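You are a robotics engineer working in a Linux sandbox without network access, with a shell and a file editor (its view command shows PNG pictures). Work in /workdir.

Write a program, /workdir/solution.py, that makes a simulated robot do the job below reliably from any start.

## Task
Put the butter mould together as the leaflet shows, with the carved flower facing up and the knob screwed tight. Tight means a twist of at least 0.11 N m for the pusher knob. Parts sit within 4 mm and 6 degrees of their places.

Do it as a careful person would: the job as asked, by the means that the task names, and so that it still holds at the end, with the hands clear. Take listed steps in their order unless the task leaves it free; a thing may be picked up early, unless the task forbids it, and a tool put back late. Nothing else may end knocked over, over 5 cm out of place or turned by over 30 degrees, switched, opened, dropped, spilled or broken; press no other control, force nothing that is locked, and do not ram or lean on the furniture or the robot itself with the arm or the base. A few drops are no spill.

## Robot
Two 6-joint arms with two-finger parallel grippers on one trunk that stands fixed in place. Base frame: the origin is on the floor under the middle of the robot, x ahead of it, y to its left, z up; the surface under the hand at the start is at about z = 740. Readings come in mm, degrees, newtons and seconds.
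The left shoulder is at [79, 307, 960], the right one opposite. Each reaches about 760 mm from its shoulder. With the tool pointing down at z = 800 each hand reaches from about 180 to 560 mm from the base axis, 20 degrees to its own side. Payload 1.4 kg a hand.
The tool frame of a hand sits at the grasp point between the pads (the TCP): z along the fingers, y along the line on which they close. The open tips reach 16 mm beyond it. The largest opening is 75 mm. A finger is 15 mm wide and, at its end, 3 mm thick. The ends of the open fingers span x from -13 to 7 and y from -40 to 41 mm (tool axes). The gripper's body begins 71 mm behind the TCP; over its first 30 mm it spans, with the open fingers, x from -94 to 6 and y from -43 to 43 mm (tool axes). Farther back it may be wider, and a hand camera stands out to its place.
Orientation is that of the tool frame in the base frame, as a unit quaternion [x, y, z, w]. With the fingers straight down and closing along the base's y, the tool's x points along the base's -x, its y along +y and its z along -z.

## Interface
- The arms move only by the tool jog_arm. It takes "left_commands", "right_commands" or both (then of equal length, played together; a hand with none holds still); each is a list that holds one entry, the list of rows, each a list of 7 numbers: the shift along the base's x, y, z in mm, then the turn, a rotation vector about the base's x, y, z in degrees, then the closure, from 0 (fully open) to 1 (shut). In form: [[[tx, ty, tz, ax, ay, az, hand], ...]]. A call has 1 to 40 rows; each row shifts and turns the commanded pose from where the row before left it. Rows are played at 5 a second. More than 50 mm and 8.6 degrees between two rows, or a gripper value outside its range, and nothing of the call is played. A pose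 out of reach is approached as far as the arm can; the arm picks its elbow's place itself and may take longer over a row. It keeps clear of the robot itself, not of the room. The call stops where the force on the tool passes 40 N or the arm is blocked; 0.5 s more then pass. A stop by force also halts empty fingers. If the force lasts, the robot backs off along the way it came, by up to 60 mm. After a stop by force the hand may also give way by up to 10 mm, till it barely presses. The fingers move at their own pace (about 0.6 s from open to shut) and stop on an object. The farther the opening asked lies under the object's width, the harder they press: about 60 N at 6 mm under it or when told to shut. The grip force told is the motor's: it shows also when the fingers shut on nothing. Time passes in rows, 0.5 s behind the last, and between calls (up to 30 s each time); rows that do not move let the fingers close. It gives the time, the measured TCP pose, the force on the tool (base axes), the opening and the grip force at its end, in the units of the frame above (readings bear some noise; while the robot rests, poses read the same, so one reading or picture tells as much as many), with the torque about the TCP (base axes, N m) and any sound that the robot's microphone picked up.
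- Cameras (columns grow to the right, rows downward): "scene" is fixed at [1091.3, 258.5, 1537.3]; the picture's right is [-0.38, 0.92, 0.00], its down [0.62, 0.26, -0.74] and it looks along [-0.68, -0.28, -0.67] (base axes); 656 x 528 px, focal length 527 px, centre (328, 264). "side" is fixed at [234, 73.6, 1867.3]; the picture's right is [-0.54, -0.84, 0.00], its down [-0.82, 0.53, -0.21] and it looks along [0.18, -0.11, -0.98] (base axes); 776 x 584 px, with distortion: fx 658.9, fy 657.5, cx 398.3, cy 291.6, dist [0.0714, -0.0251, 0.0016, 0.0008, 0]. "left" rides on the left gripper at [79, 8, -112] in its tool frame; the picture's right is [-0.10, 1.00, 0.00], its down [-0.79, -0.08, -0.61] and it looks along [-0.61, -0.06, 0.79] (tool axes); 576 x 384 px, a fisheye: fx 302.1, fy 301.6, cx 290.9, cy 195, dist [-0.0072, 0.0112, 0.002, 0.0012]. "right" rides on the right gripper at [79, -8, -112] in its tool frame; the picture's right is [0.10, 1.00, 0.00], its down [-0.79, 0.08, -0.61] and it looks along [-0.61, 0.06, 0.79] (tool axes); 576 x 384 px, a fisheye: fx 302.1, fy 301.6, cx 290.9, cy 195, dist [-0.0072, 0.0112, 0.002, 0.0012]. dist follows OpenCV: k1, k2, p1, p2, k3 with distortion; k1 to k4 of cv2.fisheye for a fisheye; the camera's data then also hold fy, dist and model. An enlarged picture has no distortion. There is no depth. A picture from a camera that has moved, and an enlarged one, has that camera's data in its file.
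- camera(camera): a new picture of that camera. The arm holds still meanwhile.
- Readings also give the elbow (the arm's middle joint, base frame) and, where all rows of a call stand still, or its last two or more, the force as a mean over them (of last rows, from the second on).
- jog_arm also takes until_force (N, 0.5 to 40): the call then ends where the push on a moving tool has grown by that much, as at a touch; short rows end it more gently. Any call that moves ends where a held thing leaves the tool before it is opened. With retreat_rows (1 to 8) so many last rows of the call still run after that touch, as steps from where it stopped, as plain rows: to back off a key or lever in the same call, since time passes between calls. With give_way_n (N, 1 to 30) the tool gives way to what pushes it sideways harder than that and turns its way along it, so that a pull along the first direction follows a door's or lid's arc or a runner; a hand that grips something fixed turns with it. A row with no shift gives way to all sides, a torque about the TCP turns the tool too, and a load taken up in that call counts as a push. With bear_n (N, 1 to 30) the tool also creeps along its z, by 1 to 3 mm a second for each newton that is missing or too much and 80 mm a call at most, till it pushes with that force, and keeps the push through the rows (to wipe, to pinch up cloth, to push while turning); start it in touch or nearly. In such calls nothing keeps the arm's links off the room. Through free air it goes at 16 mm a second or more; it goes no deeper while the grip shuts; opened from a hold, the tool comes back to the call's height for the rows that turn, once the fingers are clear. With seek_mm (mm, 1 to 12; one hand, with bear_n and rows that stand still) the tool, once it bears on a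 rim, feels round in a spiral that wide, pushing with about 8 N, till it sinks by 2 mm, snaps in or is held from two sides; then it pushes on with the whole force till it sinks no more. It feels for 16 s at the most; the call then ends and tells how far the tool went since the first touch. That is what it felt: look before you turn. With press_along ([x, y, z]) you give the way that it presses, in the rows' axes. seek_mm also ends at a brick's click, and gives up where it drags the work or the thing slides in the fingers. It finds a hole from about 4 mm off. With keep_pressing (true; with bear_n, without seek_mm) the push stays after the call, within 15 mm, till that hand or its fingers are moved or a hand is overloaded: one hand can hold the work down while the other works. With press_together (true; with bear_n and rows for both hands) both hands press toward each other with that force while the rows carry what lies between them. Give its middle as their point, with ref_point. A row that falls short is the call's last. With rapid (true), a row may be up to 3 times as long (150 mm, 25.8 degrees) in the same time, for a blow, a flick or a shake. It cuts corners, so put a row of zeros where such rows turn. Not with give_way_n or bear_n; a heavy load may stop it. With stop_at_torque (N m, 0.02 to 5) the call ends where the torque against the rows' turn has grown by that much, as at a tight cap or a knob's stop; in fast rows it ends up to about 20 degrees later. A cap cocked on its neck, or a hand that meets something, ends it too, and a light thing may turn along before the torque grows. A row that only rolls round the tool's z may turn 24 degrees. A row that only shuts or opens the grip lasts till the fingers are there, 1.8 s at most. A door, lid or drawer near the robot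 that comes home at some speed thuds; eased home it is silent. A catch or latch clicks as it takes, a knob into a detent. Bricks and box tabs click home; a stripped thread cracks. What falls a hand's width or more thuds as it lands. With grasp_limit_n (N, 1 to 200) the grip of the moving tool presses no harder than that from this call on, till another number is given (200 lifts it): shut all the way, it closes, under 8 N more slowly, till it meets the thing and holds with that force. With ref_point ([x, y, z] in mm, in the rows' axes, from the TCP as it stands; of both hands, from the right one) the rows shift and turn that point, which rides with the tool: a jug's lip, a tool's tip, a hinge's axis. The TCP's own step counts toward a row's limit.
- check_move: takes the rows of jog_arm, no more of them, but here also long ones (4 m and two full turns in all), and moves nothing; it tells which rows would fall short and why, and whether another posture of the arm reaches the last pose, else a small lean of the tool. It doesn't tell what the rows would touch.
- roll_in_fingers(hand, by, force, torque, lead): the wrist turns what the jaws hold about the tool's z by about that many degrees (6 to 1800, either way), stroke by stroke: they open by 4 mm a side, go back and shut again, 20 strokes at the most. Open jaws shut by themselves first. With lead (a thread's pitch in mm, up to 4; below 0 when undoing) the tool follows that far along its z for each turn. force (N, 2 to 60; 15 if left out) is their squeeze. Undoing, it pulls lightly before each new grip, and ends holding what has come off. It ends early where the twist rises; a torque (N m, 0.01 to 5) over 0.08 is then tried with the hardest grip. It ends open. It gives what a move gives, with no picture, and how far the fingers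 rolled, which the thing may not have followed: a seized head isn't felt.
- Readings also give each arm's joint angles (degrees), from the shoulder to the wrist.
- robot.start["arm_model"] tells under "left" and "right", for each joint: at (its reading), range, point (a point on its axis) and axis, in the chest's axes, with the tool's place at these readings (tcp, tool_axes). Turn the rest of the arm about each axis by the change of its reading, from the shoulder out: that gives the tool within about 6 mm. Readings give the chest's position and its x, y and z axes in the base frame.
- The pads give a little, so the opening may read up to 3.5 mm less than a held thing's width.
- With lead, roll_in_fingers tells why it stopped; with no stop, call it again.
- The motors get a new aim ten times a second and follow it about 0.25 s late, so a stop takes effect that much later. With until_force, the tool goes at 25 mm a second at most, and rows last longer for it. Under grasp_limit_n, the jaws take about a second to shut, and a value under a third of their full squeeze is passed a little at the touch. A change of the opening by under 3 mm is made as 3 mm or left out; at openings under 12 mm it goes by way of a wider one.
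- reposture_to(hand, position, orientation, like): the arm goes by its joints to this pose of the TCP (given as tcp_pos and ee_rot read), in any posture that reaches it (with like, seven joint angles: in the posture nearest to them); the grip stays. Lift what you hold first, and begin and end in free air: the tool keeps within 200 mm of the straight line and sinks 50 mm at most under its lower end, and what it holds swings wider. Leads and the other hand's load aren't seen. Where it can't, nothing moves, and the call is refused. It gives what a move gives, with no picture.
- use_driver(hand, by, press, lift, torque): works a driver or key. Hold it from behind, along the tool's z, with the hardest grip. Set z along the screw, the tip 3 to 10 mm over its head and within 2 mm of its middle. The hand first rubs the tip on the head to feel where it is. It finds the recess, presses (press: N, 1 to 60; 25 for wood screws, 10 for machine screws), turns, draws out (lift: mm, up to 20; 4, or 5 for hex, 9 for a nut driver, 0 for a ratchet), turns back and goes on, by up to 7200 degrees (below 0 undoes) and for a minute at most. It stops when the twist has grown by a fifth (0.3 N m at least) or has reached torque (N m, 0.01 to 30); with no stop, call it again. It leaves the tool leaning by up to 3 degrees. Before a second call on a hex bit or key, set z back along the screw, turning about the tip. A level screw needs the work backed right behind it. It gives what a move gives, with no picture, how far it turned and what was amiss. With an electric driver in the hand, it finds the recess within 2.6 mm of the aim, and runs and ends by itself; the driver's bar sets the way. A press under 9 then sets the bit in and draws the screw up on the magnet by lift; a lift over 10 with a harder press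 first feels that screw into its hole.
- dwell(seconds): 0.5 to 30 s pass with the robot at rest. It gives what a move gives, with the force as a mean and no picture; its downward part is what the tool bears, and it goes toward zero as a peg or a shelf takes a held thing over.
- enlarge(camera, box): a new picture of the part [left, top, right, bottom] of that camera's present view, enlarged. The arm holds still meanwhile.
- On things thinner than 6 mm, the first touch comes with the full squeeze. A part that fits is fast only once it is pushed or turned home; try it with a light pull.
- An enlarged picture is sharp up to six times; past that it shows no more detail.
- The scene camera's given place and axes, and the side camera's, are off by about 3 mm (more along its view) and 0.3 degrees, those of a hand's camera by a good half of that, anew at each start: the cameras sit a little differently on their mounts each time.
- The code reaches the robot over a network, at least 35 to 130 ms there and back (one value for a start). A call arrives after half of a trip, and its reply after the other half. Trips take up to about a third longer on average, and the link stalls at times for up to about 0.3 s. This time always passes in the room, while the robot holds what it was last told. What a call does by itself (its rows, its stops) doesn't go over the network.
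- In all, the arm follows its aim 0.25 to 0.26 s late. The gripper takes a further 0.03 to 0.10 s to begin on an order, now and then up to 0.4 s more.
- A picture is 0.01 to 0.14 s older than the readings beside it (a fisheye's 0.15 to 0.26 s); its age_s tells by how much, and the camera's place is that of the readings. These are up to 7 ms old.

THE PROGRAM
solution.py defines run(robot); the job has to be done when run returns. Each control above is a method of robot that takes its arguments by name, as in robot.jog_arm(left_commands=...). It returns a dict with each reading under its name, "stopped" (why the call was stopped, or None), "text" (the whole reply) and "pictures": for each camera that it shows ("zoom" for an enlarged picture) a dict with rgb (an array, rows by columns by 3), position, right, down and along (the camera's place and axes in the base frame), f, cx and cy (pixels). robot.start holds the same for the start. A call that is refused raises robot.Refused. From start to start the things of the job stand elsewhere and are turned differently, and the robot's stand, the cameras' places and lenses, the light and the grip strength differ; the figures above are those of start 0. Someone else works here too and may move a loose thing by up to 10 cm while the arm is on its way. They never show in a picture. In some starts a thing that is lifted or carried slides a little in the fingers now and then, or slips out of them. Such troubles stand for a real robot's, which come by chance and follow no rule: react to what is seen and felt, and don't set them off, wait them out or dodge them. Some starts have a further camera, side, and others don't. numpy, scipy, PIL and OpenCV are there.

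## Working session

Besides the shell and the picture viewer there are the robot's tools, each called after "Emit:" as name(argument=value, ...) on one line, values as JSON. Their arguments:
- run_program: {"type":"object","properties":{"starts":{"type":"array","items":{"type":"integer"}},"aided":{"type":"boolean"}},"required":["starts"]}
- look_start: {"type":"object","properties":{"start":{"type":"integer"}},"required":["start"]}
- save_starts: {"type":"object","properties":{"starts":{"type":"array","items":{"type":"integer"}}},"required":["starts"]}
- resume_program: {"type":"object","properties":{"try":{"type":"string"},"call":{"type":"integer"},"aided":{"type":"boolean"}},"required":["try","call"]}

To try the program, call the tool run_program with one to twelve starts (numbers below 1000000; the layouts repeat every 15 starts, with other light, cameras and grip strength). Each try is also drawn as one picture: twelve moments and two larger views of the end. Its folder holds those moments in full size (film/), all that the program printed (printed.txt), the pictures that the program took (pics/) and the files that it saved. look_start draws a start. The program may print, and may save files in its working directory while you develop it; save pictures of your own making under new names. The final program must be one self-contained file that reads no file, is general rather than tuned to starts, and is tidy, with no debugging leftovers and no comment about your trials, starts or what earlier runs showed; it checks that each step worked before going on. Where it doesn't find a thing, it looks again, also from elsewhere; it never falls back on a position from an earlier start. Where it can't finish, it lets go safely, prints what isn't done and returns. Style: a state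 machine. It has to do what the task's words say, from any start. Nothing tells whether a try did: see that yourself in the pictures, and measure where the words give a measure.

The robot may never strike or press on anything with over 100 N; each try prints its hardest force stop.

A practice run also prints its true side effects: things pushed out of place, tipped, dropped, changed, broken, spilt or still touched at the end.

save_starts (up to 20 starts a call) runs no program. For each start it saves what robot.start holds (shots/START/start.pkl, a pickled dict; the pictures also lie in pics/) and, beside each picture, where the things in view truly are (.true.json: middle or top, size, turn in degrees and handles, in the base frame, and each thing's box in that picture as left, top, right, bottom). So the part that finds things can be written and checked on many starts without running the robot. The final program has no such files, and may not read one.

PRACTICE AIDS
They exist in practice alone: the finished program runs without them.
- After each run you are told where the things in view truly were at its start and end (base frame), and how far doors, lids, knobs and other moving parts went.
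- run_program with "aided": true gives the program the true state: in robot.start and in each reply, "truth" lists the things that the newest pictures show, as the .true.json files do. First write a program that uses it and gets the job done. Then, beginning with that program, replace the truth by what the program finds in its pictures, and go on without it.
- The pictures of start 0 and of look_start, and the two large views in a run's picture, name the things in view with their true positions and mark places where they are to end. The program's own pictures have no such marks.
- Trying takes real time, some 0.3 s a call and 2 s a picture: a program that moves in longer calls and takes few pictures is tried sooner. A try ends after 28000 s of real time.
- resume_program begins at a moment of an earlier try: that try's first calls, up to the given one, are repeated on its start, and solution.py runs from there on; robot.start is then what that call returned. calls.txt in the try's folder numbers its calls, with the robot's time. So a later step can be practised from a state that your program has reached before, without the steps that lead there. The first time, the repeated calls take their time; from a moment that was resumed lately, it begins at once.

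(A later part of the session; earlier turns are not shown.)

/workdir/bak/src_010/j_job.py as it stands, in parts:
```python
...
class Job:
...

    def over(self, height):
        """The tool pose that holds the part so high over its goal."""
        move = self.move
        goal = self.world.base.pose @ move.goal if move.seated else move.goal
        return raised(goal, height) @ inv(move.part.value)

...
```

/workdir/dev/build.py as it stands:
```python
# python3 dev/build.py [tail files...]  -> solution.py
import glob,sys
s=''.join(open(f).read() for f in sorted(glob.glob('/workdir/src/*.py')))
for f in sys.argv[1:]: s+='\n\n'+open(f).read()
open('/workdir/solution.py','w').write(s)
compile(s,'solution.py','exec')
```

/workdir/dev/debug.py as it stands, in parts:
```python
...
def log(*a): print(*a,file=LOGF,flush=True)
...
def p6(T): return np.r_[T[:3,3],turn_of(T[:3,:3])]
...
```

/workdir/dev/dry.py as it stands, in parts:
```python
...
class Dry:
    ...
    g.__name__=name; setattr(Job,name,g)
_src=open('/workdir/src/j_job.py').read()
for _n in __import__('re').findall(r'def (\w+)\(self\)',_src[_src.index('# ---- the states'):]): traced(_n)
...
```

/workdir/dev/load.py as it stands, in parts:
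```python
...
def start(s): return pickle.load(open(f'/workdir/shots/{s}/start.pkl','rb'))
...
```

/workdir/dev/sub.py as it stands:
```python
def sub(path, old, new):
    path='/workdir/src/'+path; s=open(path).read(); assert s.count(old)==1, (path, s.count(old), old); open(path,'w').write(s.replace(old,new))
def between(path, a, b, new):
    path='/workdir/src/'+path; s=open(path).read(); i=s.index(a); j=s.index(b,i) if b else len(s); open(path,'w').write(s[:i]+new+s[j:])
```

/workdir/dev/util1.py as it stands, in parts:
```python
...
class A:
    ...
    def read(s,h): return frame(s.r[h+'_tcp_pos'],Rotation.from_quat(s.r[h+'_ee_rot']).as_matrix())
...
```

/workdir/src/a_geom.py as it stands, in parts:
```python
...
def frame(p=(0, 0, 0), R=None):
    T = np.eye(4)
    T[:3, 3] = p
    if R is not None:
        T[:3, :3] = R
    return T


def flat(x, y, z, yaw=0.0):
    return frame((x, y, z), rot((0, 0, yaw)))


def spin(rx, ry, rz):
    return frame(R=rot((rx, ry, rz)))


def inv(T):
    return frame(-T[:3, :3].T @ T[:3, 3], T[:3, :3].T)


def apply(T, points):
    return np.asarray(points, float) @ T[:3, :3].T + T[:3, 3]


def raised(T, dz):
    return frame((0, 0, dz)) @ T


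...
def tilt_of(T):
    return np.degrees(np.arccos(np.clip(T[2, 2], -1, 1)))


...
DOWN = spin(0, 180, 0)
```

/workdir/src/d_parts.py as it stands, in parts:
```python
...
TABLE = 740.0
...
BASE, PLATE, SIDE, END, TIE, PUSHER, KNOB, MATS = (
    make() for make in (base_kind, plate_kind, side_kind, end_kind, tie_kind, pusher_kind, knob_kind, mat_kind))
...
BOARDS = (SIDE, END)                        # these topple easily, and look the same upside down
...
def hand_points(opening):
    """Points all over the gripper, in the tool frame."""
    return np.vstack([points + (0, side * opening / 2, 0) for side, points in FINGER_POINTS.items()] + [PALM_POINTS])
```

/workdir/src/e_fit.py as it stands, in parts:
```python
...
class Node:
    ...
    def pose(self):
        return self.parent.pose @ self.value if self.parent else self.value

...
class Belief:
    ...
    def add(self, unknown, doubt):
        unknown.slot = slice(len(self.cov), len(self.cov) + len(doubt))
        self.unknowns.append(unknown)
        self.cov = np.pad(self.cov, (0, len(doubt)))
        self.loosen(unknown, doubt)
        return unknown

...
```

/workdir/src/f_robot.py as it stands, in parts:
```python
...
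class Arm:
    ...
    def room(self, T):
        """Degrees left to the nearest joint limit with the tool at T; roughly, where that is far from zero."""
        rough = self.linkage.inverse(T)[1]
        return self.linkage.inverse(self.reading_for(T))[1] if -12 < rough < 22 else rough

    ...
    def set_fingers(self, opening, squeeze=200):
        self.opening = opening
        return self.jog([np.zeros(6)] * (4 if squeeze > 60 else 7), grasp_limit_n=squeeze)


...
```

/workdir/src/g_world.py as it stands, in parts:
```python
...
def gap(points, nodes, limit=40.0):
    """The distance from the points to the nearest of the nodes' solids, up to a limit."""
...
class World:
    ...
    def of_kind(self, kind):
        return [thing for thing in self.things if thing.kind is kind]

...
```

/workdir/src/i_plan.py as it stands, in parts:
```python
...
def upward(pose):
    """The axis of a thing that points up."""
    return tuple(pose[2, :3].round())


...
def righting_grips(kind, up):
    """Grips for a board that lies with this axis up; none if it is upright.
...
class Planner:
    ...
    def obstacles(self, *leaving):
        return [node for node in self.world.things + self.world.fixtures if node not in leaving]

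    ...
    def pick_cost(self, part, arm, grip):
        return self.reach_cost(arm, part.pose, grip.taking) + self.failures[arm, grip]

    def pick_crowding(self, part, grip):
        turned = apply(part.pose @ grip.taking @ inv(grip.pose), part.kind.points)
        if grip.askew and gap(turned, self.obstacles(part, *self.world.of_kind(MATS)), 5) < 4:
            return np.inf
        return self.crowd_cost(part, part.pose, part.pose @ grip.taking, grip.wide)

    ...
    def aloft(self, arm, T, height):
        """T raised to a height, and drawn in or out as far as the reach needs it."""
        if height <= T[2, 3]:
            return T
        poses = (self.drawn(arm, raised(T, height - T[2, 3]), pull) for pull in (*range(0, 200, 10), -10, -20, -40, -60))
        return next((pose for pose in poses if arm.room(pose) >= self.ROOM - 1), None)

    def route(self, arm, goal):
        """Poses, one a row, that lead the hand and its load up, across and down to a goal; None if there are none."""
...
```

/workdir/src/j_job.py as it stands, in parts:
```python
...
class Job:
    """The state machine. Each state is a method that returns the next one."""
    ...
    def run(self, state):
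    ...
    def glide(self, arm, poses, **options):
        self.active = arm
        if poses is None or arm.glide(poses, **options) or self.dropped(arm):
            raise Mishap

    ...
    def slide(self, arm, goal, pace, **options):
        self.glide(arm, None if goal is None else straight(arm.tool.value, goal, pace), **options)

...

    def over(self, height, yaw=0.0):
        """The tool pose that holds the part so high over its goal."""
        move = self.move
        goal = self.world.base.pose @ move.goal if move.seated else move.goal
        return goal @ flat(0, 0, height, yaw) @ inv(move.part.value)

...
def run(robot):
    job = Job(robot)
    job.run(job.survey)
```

```bash
cd /workdir; grep -n "over(" src/j_job.py | cut -c1-160; cat > tmp/e.py <<'E'
exec(open('/workdir/dev/sub.py').read())
sub('j_job.py','def over(self, height, yaw=0.0):','def over(self, height):')
sub('j_job.py','return goal @ flat(0, 0, height, yaw) @ inv(move.part.value)','return raised(goal, height) @ inv(move.part.value)')
E
python3 tmp/e.py;  export OMP_NUM_THREADS=1 OPENBLAS_NUM_THREADS=1; cat > tmp/t1.py <<'E'
import sys; sys.argv=['x']; __name__='x'
exec(open('/workdir/dev/dry.py').read())
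saved=sorted(int(f.split('/')[-2]) for f in glob.glob('/workdir/shots/*/start.pkl'))
for seed in (11,):
    robot=Dry(saved[seed],np.random.default_rng(seed),'dt'); job=robot.job=Job(robot); job.run(job.survey)
    w,P=job.world,job.planner
    for part in [t for t in w.of_kind(SIDE) if t.parent is None and tilt_of(t.pose)>45]:
      print(part.pose.round(2))
      gs=righting_grips(SIDE,upward(part.pose)); print(len(gs))
      for g in gs:
        T=part.pose@g.pose; pts=apply(T,hand_points(g.wide))
        if min(P.pick_cost(part,a,g) for a in w.arms)<99: print(round(g.cost,1),T[:3,3].round(),round(tilt_of(T@DOWN)),[round(a.room(T)) for a in w.arms],round(P.pick_crowding(part,g),1),round(pts[:,2].min()),[(getattr(getattr(n,'kind',None),'name','fx'),round(gap(pts,[n],5),1)) for n in P.obstacles() if gap(pts,[n],5)<5])
E
python3 tmp/t1.py 2>&1 | sed 's/np.float64//g' | head -70
```

```text
85:    def over(self, height, yaw=0.0):
118:        self.glide(self.move.arm, [frame(aside) @ self.over(entry + 3 - (3 + depth) * share)
272:        above = self.over(0)
286:        self.travel(move.arm, self.over(15))
288:        self.slide(move.arm, self.over(-2), 5)
297:            self.travel(move.arm, self.over(height))
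299:            self.glide(move.arm, straight(move.arm.tool.value, self.over(height + 6), 8) +
300:                       [self.over(height + rise) for rise in (6, 3, 0)], strained=True)
307:            self.glide(move.arm, [self.over(height + rise) for rise in (6, 6, 3, 0)])
320:                self.slide(move.arm, self.over(height - push), 5, strained=push > 0)
413:    def recover(self):
445:                self.travel(arm, None if self.move.seated else self.over(15))
Not done: fit the side board, fit the end board, fit the end board, fit the tie bar, fit the tie bar, fit the pusher, fit the knob, screw the knob tight
[[ -1.    -0.     0.   373.38]
 [  0.    -0.     1.   -68.85]
 [  0.     1.     0.   748.  ]
 [  0.     0.     0.     1.  ]]
208
40.0 [372. -39. 759.] 0 [42, 21] inf 743 [('base board', (-4.0)), ('side board', (-5.4))]
41.0 [372. -39. 762.] 0 [42, 21] inf 746 [('base board', (-3.7)), ('side board', (-5.4))]
40.3 [380. -39. 759.] 0 [41, 18] inf 743 [('base board', (-4.6)), ('side board', (-5.5))]
41.3 [380. -39. 762.] 0 [41, 18] inf 746 [('base board', (-4.2)), ('side board', (-5.5))]
40.6 [388. -39. 759.] 0 [40, 16] inf 743 [('base board', (-4.8)), ('side board', (-5.4))]
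41.6 [388. -39. 762.] 0 [39, 15] inf 746 [('base board', (-4.8)), ('side board', (-5.4))]
41.3 [404. -39. 759.] 0 [33, 10] inf 743 [('base board', (-5.0)), ('side board', (-4.8))]
42.3 [404. -39. 762.] 0 [33, 9] inf 746 [('base board', (-5.0)), ('side board', (-4.8))]
40.0 [374. -39. 761.] 15 [20, -2] inf 743 [('base board', (-4.2)), ('side board', (-5.5))]
41.0 [374. -39. 764.] 15 [20, -3] inf 746 [('base board', (-4.0)), ('side board', (-5.5))]
40.3 [382. -39. 761.] 15 [18, -5] inf 743 [('base board', (-4.6)), ('side board', (-5.3))]
41.3 [382. -39. 764.] 15 [18, -5] inf 746 [('base board', (-4.6)), ('side board', (-5.3))]
40.6 [390. -39. 761.] 15 [14, -8] inf 743 [('base board', (-4.8)), ('side board', (-4.8))]
41.6 [390. -39. 764.] 15 [14, -8] inf 746 [('base board', (-4.8)), ('side board', (-4.8))]
41.3 [406. -39. 761.] 15 [7, -14] inf 743 [('base board', (-4.9)), ('side board', (3.4))]
20.0 [370. -39. 760.] 28 [61, 62] inf 743 [('base board', (-3.7)), ('side board', (-5.5))]
21.0 [370. -39. 763.] 28 [61, 62] inf 746 [('base board', (-3.3)), ('side board', (-5.5))]
20.3 [362. -39. 760.] 28 [60, 64] inf 743 [('base board', (-3.1)), ('side board', (-5.4))]
21.3 [362. -39. 763.] 28 [60, 64] inf 746 [('base board', (-2.8)), ('side board', (-5.2))]
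20.6 [354. -39. 760.] 28 [58, 66] inf 743 [('base board', (-2.5)), ('side board', (-5.1))]
21.6 [354. -39. 763.] 28 [58, 66] inf 746 [('base board', (-2.1)), ('side board', (-4.8))]
21.3 [338. -39. 760.] 28 [55, 65] inf 743 [('base board', (-1.6)), ('side board', (-4.0))]
22.3 [338. -39. 763.] 28 [55, 65] inf 746 [('base board', (-0.9)), ('side board', (-3.7))]
20.0 [369. -39. 760.] 35 [55, 61] inf 743 [('base board', (-3.4)), ('side board', (-5.5))]
21.0 [369. -39. 763.] 35 [55, 61] inf 746 [('base board', (-3.3)), ('side board', (-5.5))]
20.3 [361. -39. 760.] 35 [54, 60] inf 743 [('base board', (-3.4)), ('side board', (-5.5))]
21.3 [361. -39. 763.] 35 [54, 60] inf 746 [('base board', (-2.7)), ('side board', (-5.2))]
20.6 [353. -39. 760.] 35 [53, 60] inf 743 [('base board', (-3.1)), ('side board', (-4.9))]
21.6 [353. -39. 763.] 35 [53, 60] inf 746 [('base board', (-2.1)), ('side board', (-4.6))]
21.3 [337. -39. 760.] 35 [50, 59] inf 743 [('base board', (-1.9)), ('side board', (-3.7))]
22.3 [337. -39. 763.] 35 [50, 59] inf 746 [('base board', (-1.0)), ('side board', (-3.5))]
20.0 [369. -39. 760.] 42 [50, 54] inf 743 [('base board', (-4.2)), ('side board', (-5.4))]
21.0 [369. -39. 763.] 42 [50, 54] inf 746 [('base board', (-3.3)), ('side board', (-5.4))]
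20.3 [361. -39. 760.] 42 [49, 54] inf 743 [('base board', (-3.6)), ('side board', (-5.2))]
21.3 [361. -39. 763.] 42 [49, 54] inf 746 [('base board', (-2.7)), ('side board', (-5.0))]
20.6 [353. -39. 760.] 42 [47, 54] inf 743 [('base board', (-3.1)), ('side board', (-4.7))]
21.6 [353. -39. 763.] 42 [47, 54] inf 746 [('base board', (-2.1)), ('side board', (-4.4))]
21.3 [337. -39. 760.] 42 [45, 53] inf 743 [('base board', (-2.2)), ('side board', (-3.5))]
22.3 [337. -39. 763.] 42 [45, 53] inf 746 [('base board', (-1.1)), ('side board', (-3.2))]
20.0 [368. -39. 759.] 48 [46, 49] inf 743 [('base board', (-4.3)), ('side board', (-5.4))]
21.0 [368. -39. 762.] 48 [46, 49] inf 746 [('base board', (-3.2)), ('side board', (-5.4))]
20.3 [360. -39. 759.] 48 [45, 49] inf 743 [('base board', (-4.0)), ('side board', (-5.1))]
21.3 [360. -39. 762.] 48 [45, 49] inf 746 [('base board', (-2.8)), ('side board', (-4.8))]
20.6 [352. -39. 759.] 48 [43, 48] inf 743 [('base board', (-3.4)), ('side board', (-4.5))]
21.6 [352. -39. 762.] 48 [44, 48] inf 746 [('base board', (-2.7)), ('side board', (-4.2))]
21.3 [336. -39. 759.] 48 [41, 47] inf 743 [('base board', (-2.2)), ('side board', (-3.3))]
22.3 [336. -39. 762.] 48 [42, 47] inf 746 [('base board', (-1.9)), ('side board', (-3.1))]
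40.0 [372. -39. 759.] 0 [42, 21] inf 743 [('base board', (-4.0)), ('side board', (-5.4))]
41.0 [372. -39. 762.] 0 [42, 21] inf 746 [('base board', (-3.7)), ('side board', (-5.4))]
40.3 [364. -39. 759.] 0 [43, 24] inf 743 [('base board', (-3.5)), ('side board', (-5.4))]
41.3 [364. -39. 762.] 0 [43, 24] inf 746 [('base board', (-3.1)), ('side board', (-5.4))]
40.6 [356. -39. 759.] 0 [45, 27] inf 743 [('base board', (-3.0)), ('side board', (-5.3))]
41.6 [356. -39. 762.] 0 [44, 27] inf 746 [('base board', (-3.0)), ('side board', (-5.3))]
41.3 [340. -39. 759.] 0 [47, 33] inf 743 [('base board', (-3.0)), ('side board', (-5.2))]
42.3 [340. -39. 762.] 0 [46, 33] inf 746 [('base board', (-3.0)), ('side board', (-5.2))]
40.0 [371. -39. 760.] 15 [61, 44] inf 743 [('base board', (-3.7)), ('side board', (-5.5))]
41.0 [371. -39. 763.] 15 [61, 44] inf 746 [('base board', (-3.2)), ('side board', (-5.4))]
40.3 [363. -39. 760.] 15 [62, 46] inf 743 [('base board', (-3.1)), ('side board', (-5.5))]
41.3 [363. -39. 763.] 15 [62, 46] inf 746 [('base board', (-3.0)), ('side board', (-4.9))]
40.6 [355. -39. 760.] 15 [63, 49] inf 743 [('base board', (-3.0)), ('side board', (-5.3))]
41.6 [355. -39. 763.] 15 [62, 49] inf 746 [('base board', (-2.5)), ('side board', (-4.9))]
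41.3 [339. -39. 760.] 15 [64, 54] inf 743 [('base board', (-3.0)), ('side board', (-4.6))]
42.3 [339. -39. 763.] 15 [64, 53] inf 746 [('base board', (-3.0)), ('side board', (-3.8))]
40.0 [370. -39. 760.] 30 [59, 65] inf 743 [('base board', (-3.7)), ('side board', (-5.4))]
```

```bash
cd /workdir; cat > dev/exp8.py <<'E'
# stage a fall: the first board of each kind is let go, leaning, on its way
STAGED=set(); _carry=Job.carry
def carry(self):
    kind=self.move.part.kind; arm=self.move.arm
    if kind in BOARDS and kind not in STAGED:
        STAGED.add(kind); rng=np.random.default_rng(int(abs(arm.read[0,3])*100))
        poses=self.planner.route(arm,self.planner.aloft(arm,self.over(0),TABLE+190))
        k=int(rng.integers(5,9)); self.glide(arm,poses[:k]); part=self.move.part
        for sign in rng.permutation([-1,1]):
            T=part.pose@frame((0,0,30))@spin(22*sign,0,0)@frame((0,0,-30))@inv(part.value)
            if arm.room(T)>2: self.slide(arm,T,20); break
        log('STAGED FALL',kind.name,p6(part.pose)); arm.set_fingers(50); arm.set_fingers(0); raise Mishap
    return _carry(self)
Job.carry=carry
E
python3 dev/build.py dev/debug.py dev/exp8.py
```

```text
(no output)
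```

Emit:
run_program(starts=[64,67,69,72], aided=true)

```text
start 64: the program ran to its end; ended at 1121 s after 494 calls; force stops 0; side effects: none; picture: runs/022_start64/film.png
truly, at the start (base frame, mm): butter mould base middle [371.0, -178.0, 790.0], turned -178.0 degrees; carved flower plate middle [434.0, 5.0, 758.0], turned 92.0 degrees; grooved side board middle [474.0, 189.0, 779.0], turned -180.0 degrees; end board middle [423.0, -390.0, 779.0], turned -88.0 degrees; tie bar middle [550.0, -170.0, 747.0], turned 91.0 degrees; grooved side board middle [555.0, 102.0, 779.0], turned 6.0 degrees; end board middle [426.0, -460.0, 779.0], turned -88.0 degrees; tie bar middle [613.0, -426.0, 756.0], turned -16.0 degrees; butter pusher middle [388.0, -537.0, 785.0], turned -177.0 degrees; pusher knob middle [543.0, -629.0, 767.0], turned 20.0 degrees; yellow t-shirt middle [571.0, 418.0, 772.0], its own corners (two of the hem, then the upper outer ends) [[575.0, 339.0, 741.0], [567.0, 411.0, 741.0], [669.0, 467.0, 741.0], [494.0, 363.0, 741.0]], the middle of its top edge [593.0, 502.0, 745.0], 21% lying open; mould parts board middle [514.0, 106.0, 744.0], turned -87.0 degrees; mould fittings board middle [517.0, -486.0, 750.0], turned -88.0 degrees
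truly, at the end (base frame, mm): butter mould base middle [371.0, -178.0, 790.0], turned -178.0 degrees; carved flower plate middle [371.0, -178.0, 769.0], turned 1.0 degrees; grooved side board middle [373.0, -215.0, 790.0], turned -178.0 degrees; end board middle [433.0, -176.0, 790.0], turned 2.0 degrees; tie bar middle [452.0, -176.0, 827.0], turned -178.0 degrees; grooved side board middle [370.0, -141.0, 790.0], turned -178.0 degrees; end board middle [310.0, -180.0, 790.0], turned -179.0 degrees; tie bar middle [291.0, -180.0, 827.0], turned -178.0 degrees; butter pusher middle [372.0, -178.0, 814.0], turned 0.0 degrees; pusher knob middle [372.0, -178.0, 858.0], turned 166.0 degrees
truly, parts that move: citrus press lever turns from 80 (shut) to 0 (open) degrees: 80 at the start, 80 to 80 on the way, 80 at the end; nut mill crank turns from 0 (shut) to 360 (open) degrees: -72000 at the start, -72000 to -72000 on the way, -72000 at the end
Done.

start 67: the program ran to its end; ended at 328 s after 136 calls; force stops 0; side effects: none; picture: runs/022_start67/film.png
truly, at the start (base frame, mm): butter mould base middle [395.0, -190.0, 790.0], turned 118.0 degrees; carved flower plate middle [356.0, 9.0, 756.0], turned -139.0 degrees; grooved side board middle [485.0, 200.0, 779.0], turned 177.0 degrees; end board middle [426.0, -380.0, 779.0], turned -92.0 degrees; tie bar middle [634.0, -249.0, 747.0], turned 148.0 degrees; grooved side board middle [555.0, 152.0, 779.0], turned 2.0 degrees; end board middle [423.0, -450.0, 779.0], turned -92.0 degrees; tie bar middle [607.0, -425.0, 756.0], turned 0.0 degrees; butter pusher middle [407.0, -556.0, 785.0], turned 85.0 degrees; pusher knob middle [582.0, -562.0, 767.0], turned 120.0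 degrees; mould fittings board middle [512.0, -484.0, 750.0], turned -92.0 degrees; yellow t-shirt middle [571.0, 418.0, 772.0], its own corners (two of the hem, then the upper outer ends) [[575.0, 339.0, 741.0], [567.0, 411.0, 741.0], [669.0, 467.0, 741.0], [494.0, 363.0, 741.0]], the middle of its top edge [593.0, 502.0, 745.0], 21% lying open; mould parts board middle [520.0, 115.0, 744.0], turned -90.0 degrees
truly, at the end (base frame, mm): butter mould base middle [395.0, -191.0, 790.0], turned 118.0 degrees; carved flower plate middle [395.0, -191.0, 769.0], turned 119.0 degrees; grooved side board middle [269.0, -61.0, 789.0], turned -62.0 degrees; end board middle [426.0, -380.0, 779.0], turned -92.0 degrees; tie bar middle [634.0, -249.0, 747.0], turned 148.0 degrees; grooved side board middle [364.0, -208.0, 790.0], turned -62.0 degrees; end board middle [423.0, -450.0, 779.0], turned -92.0 degrees; tie bar middle [607.0, -425.0, 756.0], turned 0.0 degrees; butter pusher middle [407.0, -556.0, 785.0], turned 85.0 degrees; pusher knob middle [582.0, -562.0, 767.0], turned 120.0 degrees
Not done: fit the side board, fit the end board, fit the end board, fit the tie bar, fit the tie bar, fit the pusher, fit the knob, screw the knob tight

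start 69: the program ran to its end; ended at 308 s after 111 calls; force stops 0; side effects: none; picture: runs/022_start69/film.png
truly, at the start (base frame, mm): butter mould base middle [366.0, -194.0, 790.0], turned 144.0 degrees; carved flower plate middle [442.0, -10.0, 758.0], turned 142.0 degrees; grooved side board middle [480.0, 198.0, 779.0], turned 175.0 degrees; end board middle [429.0, -382.0, 779.0], turned -90.0 degrees; tie bar middle [613.0, -169.0, 747.0], turned 47.0 degrees; grooved side board middle [563.0, 46.0, 779.0], turned -91.0 degrees; end board middle [429.0, -452.0, 779.0], turned -90.0 degrees; tie bar middle [511.0, -411.0, 756.0], turned 24.0 degrees; butter pusher middle [340.0, -546.0, 781.0], turned 55.0 degrees; pusher knob middle [530.0, -598.0, 767.0], turned -123.0 degrees; mould fittings board middle [519.0, -481.0, 750.0], turned -90.0 degrees; yellow t-shirt middle [571.0, 418.0, 772.0], its own corners (two of the hem, then the upper outer ends) [[575.0, 339.0, 741.0], [567.0, 411.0, 741.0], [669.0, 467.0, 741.0], [494.0, 363.0, 741.0]], the middle of its top edge [593.0, 502.0, 745.0], 21% lying open; mould parts board middle [512.0, 112.0, 744.0], turned -92.0 degrees
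truly, at the end (base frame, mm): butter mould base middle [366.0, -194.0, 790.0], turned 144.0 degrees; carved flower plate middle [367.0, -194.0, 769.0], turned 144.0 degrees; grooved side board middle [484.0, 30.0, 766.0], turned 162.0 degrees; end board middle [429.0, -382.0, 779.0], turned -90.0 degrees; tie bar middle [613.0, -169.0, 747.0], turned 47.0 degrees; grooved side board middle [599.0, 46.0, 757.0], turned -90.0 degrees; end board middle [429.0, -452.0, 779.0], turned -90.0 degrees; tie bar middle [511.0, -411.0, 756.0], turned 24.0 degrees; butter pusher middle [340.0, -546.0, 781.0], turned 55.0 degrees; pusher knob middle [530.0, -598.0, 767.0], turned -123.0 degrees
Not done: fit the side board, fit the side board, fit the end board, fit the end board, fit the tie bar, fit the tie bar, fit the pusher, fit the knob, screw the knob tight

start 72: the program ran to its end; ended at 521 s after 229 calls; force stops 0; side effects: none; picture: runs/022_start72/film.png
truly, at the start (base frame, mm): butter mould base middle [334.0, -175.0, 790.0], turned -29.0 degrees; carved flower plate middle [470.0, 35.0, 758.0], turned -12.0 degrees; grooved side board middle [485.0, 200.0, 779.0], turned 177.0 degrees; end board middle [403.0, -368.0, 779.0], turned -86.0 degrees; tie bar middle [593.0, -335.0, 756.0], turned -56.0 degrees; grooved side board middle [580.0, 113.0, 779.0], turned -174.0 degrees; end board middle [408.0, -438.0, 779.0], turned -86.0 degrees; tie bar middle [597.0, -563.0, 756.0], turned 166.0 degrees; butter pusher middle [395.0, -511.0, 785.0], turned 161.0 degrees; pusher knob middle [610.0, -429.0, 767.0], turned -35.0 degrees; mould fittings board middle [500.0, -462.0, 750.0], turned -86.0 degrees; mould parts board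 middle [520.0, 115.0, 744.0], turned -90.0 degrees
truly, at the end (base frame, mm): butter mould base middle [334.0, -175.0, 790.0], turned -28.0 degrees; carved flower plate middle [335.0, -175.0, 769.0], turned -28.0 degrees; grooved side board middle [351.0, -143.0, 790.0], turned 151.0 degrees; end board middle [404.0, -373.0, 779.0], turned -86.0 degrees; tie bar middle [593.0, -335.0, 756.0], turned -56.0 degrees; grooved side board middle [318.0, -206.0, 790.0], turned 152.0 degrees; end board middle [503.0, -325.0, 755.0], turned 103.0 degrees; tie bar middle [597.0, -563.0, 756.0], turned 166.0 degrees; butter pusher middle [395.0, -511.0, 785.0], turned 161.0 degrees; pusher knob middle [610.0, -429.0, 767.0], turned -35.0 degrees; mould fittings board middle [500.0, -462.0, 750.0], turned -86.0 degrees
Not done: fit the end board, fit the end board, fit the tie bar, fit the tie bar, fit the pusher, fit the knob, screw the knob tight
```

```bash
cd /workdir && ls && ls src dev runs | head -100 && python3 dev/brief.py 022 | head -200
```

```text
bak
dev
pics
runs
shots
solution.py
src
start0
tmp
dev:
basefit.py
brief.py
build.py
calls.py
debug.py
dry.py
exp1.py
exp2.py
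exp3.py
exp4.py
exp5.py
exp6.py
exp7.py
exp8.py
findcheck.py
findview.py
hyst.py
layouts.py
load.py
mock.py
mont.py
pairs.py
parfit.py
plancheck.py
replay.py
shapes0.py
show.py
snap.py
sub.py
sv.py
thresh.py
track.py
util0.py
util1.py

runs:
002_start1
003_start1
005_start1
006_start0
007_start0
008_start0
008_start1
008_start2
009_start15
009_start16
009_start17
009_start18
009_start19
009_start20
009_start22
009_start23
009_start25
009_start29
010_start5
010_start9
011_start3
011_start5
011_start9
012_start10
012_start11
013_start10
014_start10
015_start10
016_start0
016_start3
017_start1
017_start14
017_start18
017_start8
018_start12
018_start2
018_start29
018_start4
018_start5
018_start6
018_start7
018_start9
019_start32
019_start35
019_start39
019_start42
020_start40
020_start41
020_start42
020_start43
021_start45
021_start48
021_start51
021_start59
022_start64
022_start67
022_start69
022_start72

src:
a_geom.py
b_kin.py
c_shapes.py
## 022_start64 survey@0 found(many)miss[] 
  [8] flowe r yaw180 tilt-10 z21 seat: carry@17 align@21 insert@24 
  [31] side  l yaw-0 tilt-42 z47 seat: recover@45 search@46 found(side )miss[] 
  [49] side  l yaw180 tilt-20 z47 spot: carry@62 put_down@65 
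  [71] side  r yaw-0 tilt-0 z46 seat: carry@81 align@84 insert@91 
  [100] side  l yaw-28 tilt0 z30 spot: carry@111 STOP#112 MISHAP:carry recover@112 search@113 found(side )miss[] 
  [116] side  l yaw-35 tilt0 z30 spot: carry@126 put_down@128 
  [134] side  r yaw0 tilt55 z19 spot: carry@144 put_down@147 
  [153] side  r yaw180 tilt-0 z46 seat: carry@162 align@166 insert@169 
  [178] end b r yaw180 tilt-20 z53 seat: recover@191 search@192 found(end b)miss[] 
  [195] end b r yaw180 tilt-10 sh-10 z53 seat: MISHAP:descend recover@206 
  [207] end b r yaw-132 tilt-0 z30 spot: carry@216 put_down@218 
  [224] end b l yaw180 tilt48 sh-0 z26 spot: carry@234 put_down@237 
  [243] end b r yaw180 tilt-10 sh-5 z59 seat: carry@253 align@256 insert@259 search@271 found(end b)miss[] 
  [274] end b r yaw180 tilt-10 sh-5 z59 seat: search@278 found(end b)miss[] 
  [281] end b r yaw180 tilt-10 sh-5 z59 seat: search@285 found(end b)miss[] 
  [288] end b r yaw180 tilt-10 sh-5 z59 seat: search@292 found(end b)miss[] 
  [295] end b r yaw180 tilt-10 sh-5 z59 seat: carry@310 align@313 insert@316 
  [325] tie b r yaw180 tilt-10 z20 seat: MISHAP:descend recover@331 search@332 found(tie b)miss[] 
  [335] tie b r yaw180 tilt-28 sh8 z20 seat: carry@344 align@347 insert@350 
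  [357] tie b r yaw180 tilt28 z21 skew30 seat: carry@366 align@369 insert@372 
  [379] pushe r yaw90 tilt-0 z48 seat: carry@388 align@391 insert@394 
  [401] knob r yaw150 tilt-28 z28 seat: carry@410 align@413 thread@418 reach_knob@425 screw*9 tighten@485 finish@492
## 022_start67 survey@0 found(many)miss[] 
  [8] flowe r yaw180 tilt-10 z21 seat: carry@17 align@20 insert@27 
  [34] side  l yaw-0 tilt-42 z47 seat: SOUND#47 recover@48 search@49 found(side )miss[] 
  [52] side  l yaw180 tilt-42 z47 seat: carry@61 align@64 insert@75 
  [84] side  r yaw48 tilt-0 z30 spot: carry@94 put_down@97 
  [103] side  l yaw0 tilt55 z19 spot: search@108 found()miss['side board'] found()miss['side board'] found()miss['side board'] found()miss['side board'] found()miss['side board'] found()miss['side board'] found()miss['side board'] found()miss['side board'] give_up@133
## 022_start69 survey@0 found(many)miss[] 
  [8] flowe r yaw-0 tilt-10 z21 seat: carry@17 align@20 insert@25 
  [32] side  l yaw-0 tilt-35 z47 seat: recover@46 search@47 found()miss['side board'] found()miss['side board'] found()miss['side board'] found()miss['side board'] found()miss['side board'] found()miss['side board'] found()miss['side board'] found()miss['side board'] 
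  [73] side  l yaw180 tilt-42 z47 seat: search@77 found(side )miss['side board'] found()miss['side board'] found()miss['side board'] found()miss['side board'] found()miss['side board'] found()miss['side board'] found()miss['side board'] found()miss['side board'] found()miss['side board'] give_up@108
## 022_start72 survey@0 found(many)miss[] 
  [8] flowe r yaw-0 tilt-28 z21 seat: carry@17 align@20 insert@23 
  [30] side  l yaw-0 tilt-28 z47 seat: recover@44 search@45 found(side )miss[] 
  [48] side  l yaw-0 tilt-35 z47 seat: carry@57 align@60 insert@65 
  [74] side  l yaw35 tilt-0 z30 spot: carry@83 put_down@85 
  [91] side  r yaw0 tilt55 z19 spot: carry@102 put_down@105 
  [111] side  r yaw180 tilt-0 z46 seat: carry@120 align@123 insert@130 
  [139] end b r yaw180 tilt-20 z53 seat: SOUND#151 recover@152 search@153 found(end b)miss[] 
  [156] end b r yaw180 tilt-10 sh-5 z59 seat: search@160 found(end b)miss[] 
  [163] end b r yaw180 tilt-10 sh-5 z59 seat: search@167 found(end b)miss[] 
  [170] end b r yaw180 tilt-10 sh-5 z59 seat: search@174 found(end b)miss[] 
  [177] end b r yaw180 tilt-10 sh-5 z59 seat: search@181 found(end b)miss[] 
  [184] end b r yaw180 tilt-10 sh-5 z59 seat: search@188 found(end b)miss[] 
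  [191] end b r yaw180 tilt-10 sh-5 z59 seat: search@195 found(end b)miss[] 
  [198] end b r yaw180 tilt-10 sh-5 z59 seat: search@202 found(end b)miss[] 
  [205] end b r yaw180 tilt-10 sh-5 z59 seat: search@209 found(end b)miss[] 
  [212] end b r yaw180 tilt-10 sh-5 z59 seat: search@216 found(end b)miss[] 
  [219] end b r yaw180 tilt-10 sh-5 z59 seat: search@223 found(end b)miss[] give_up@226
```

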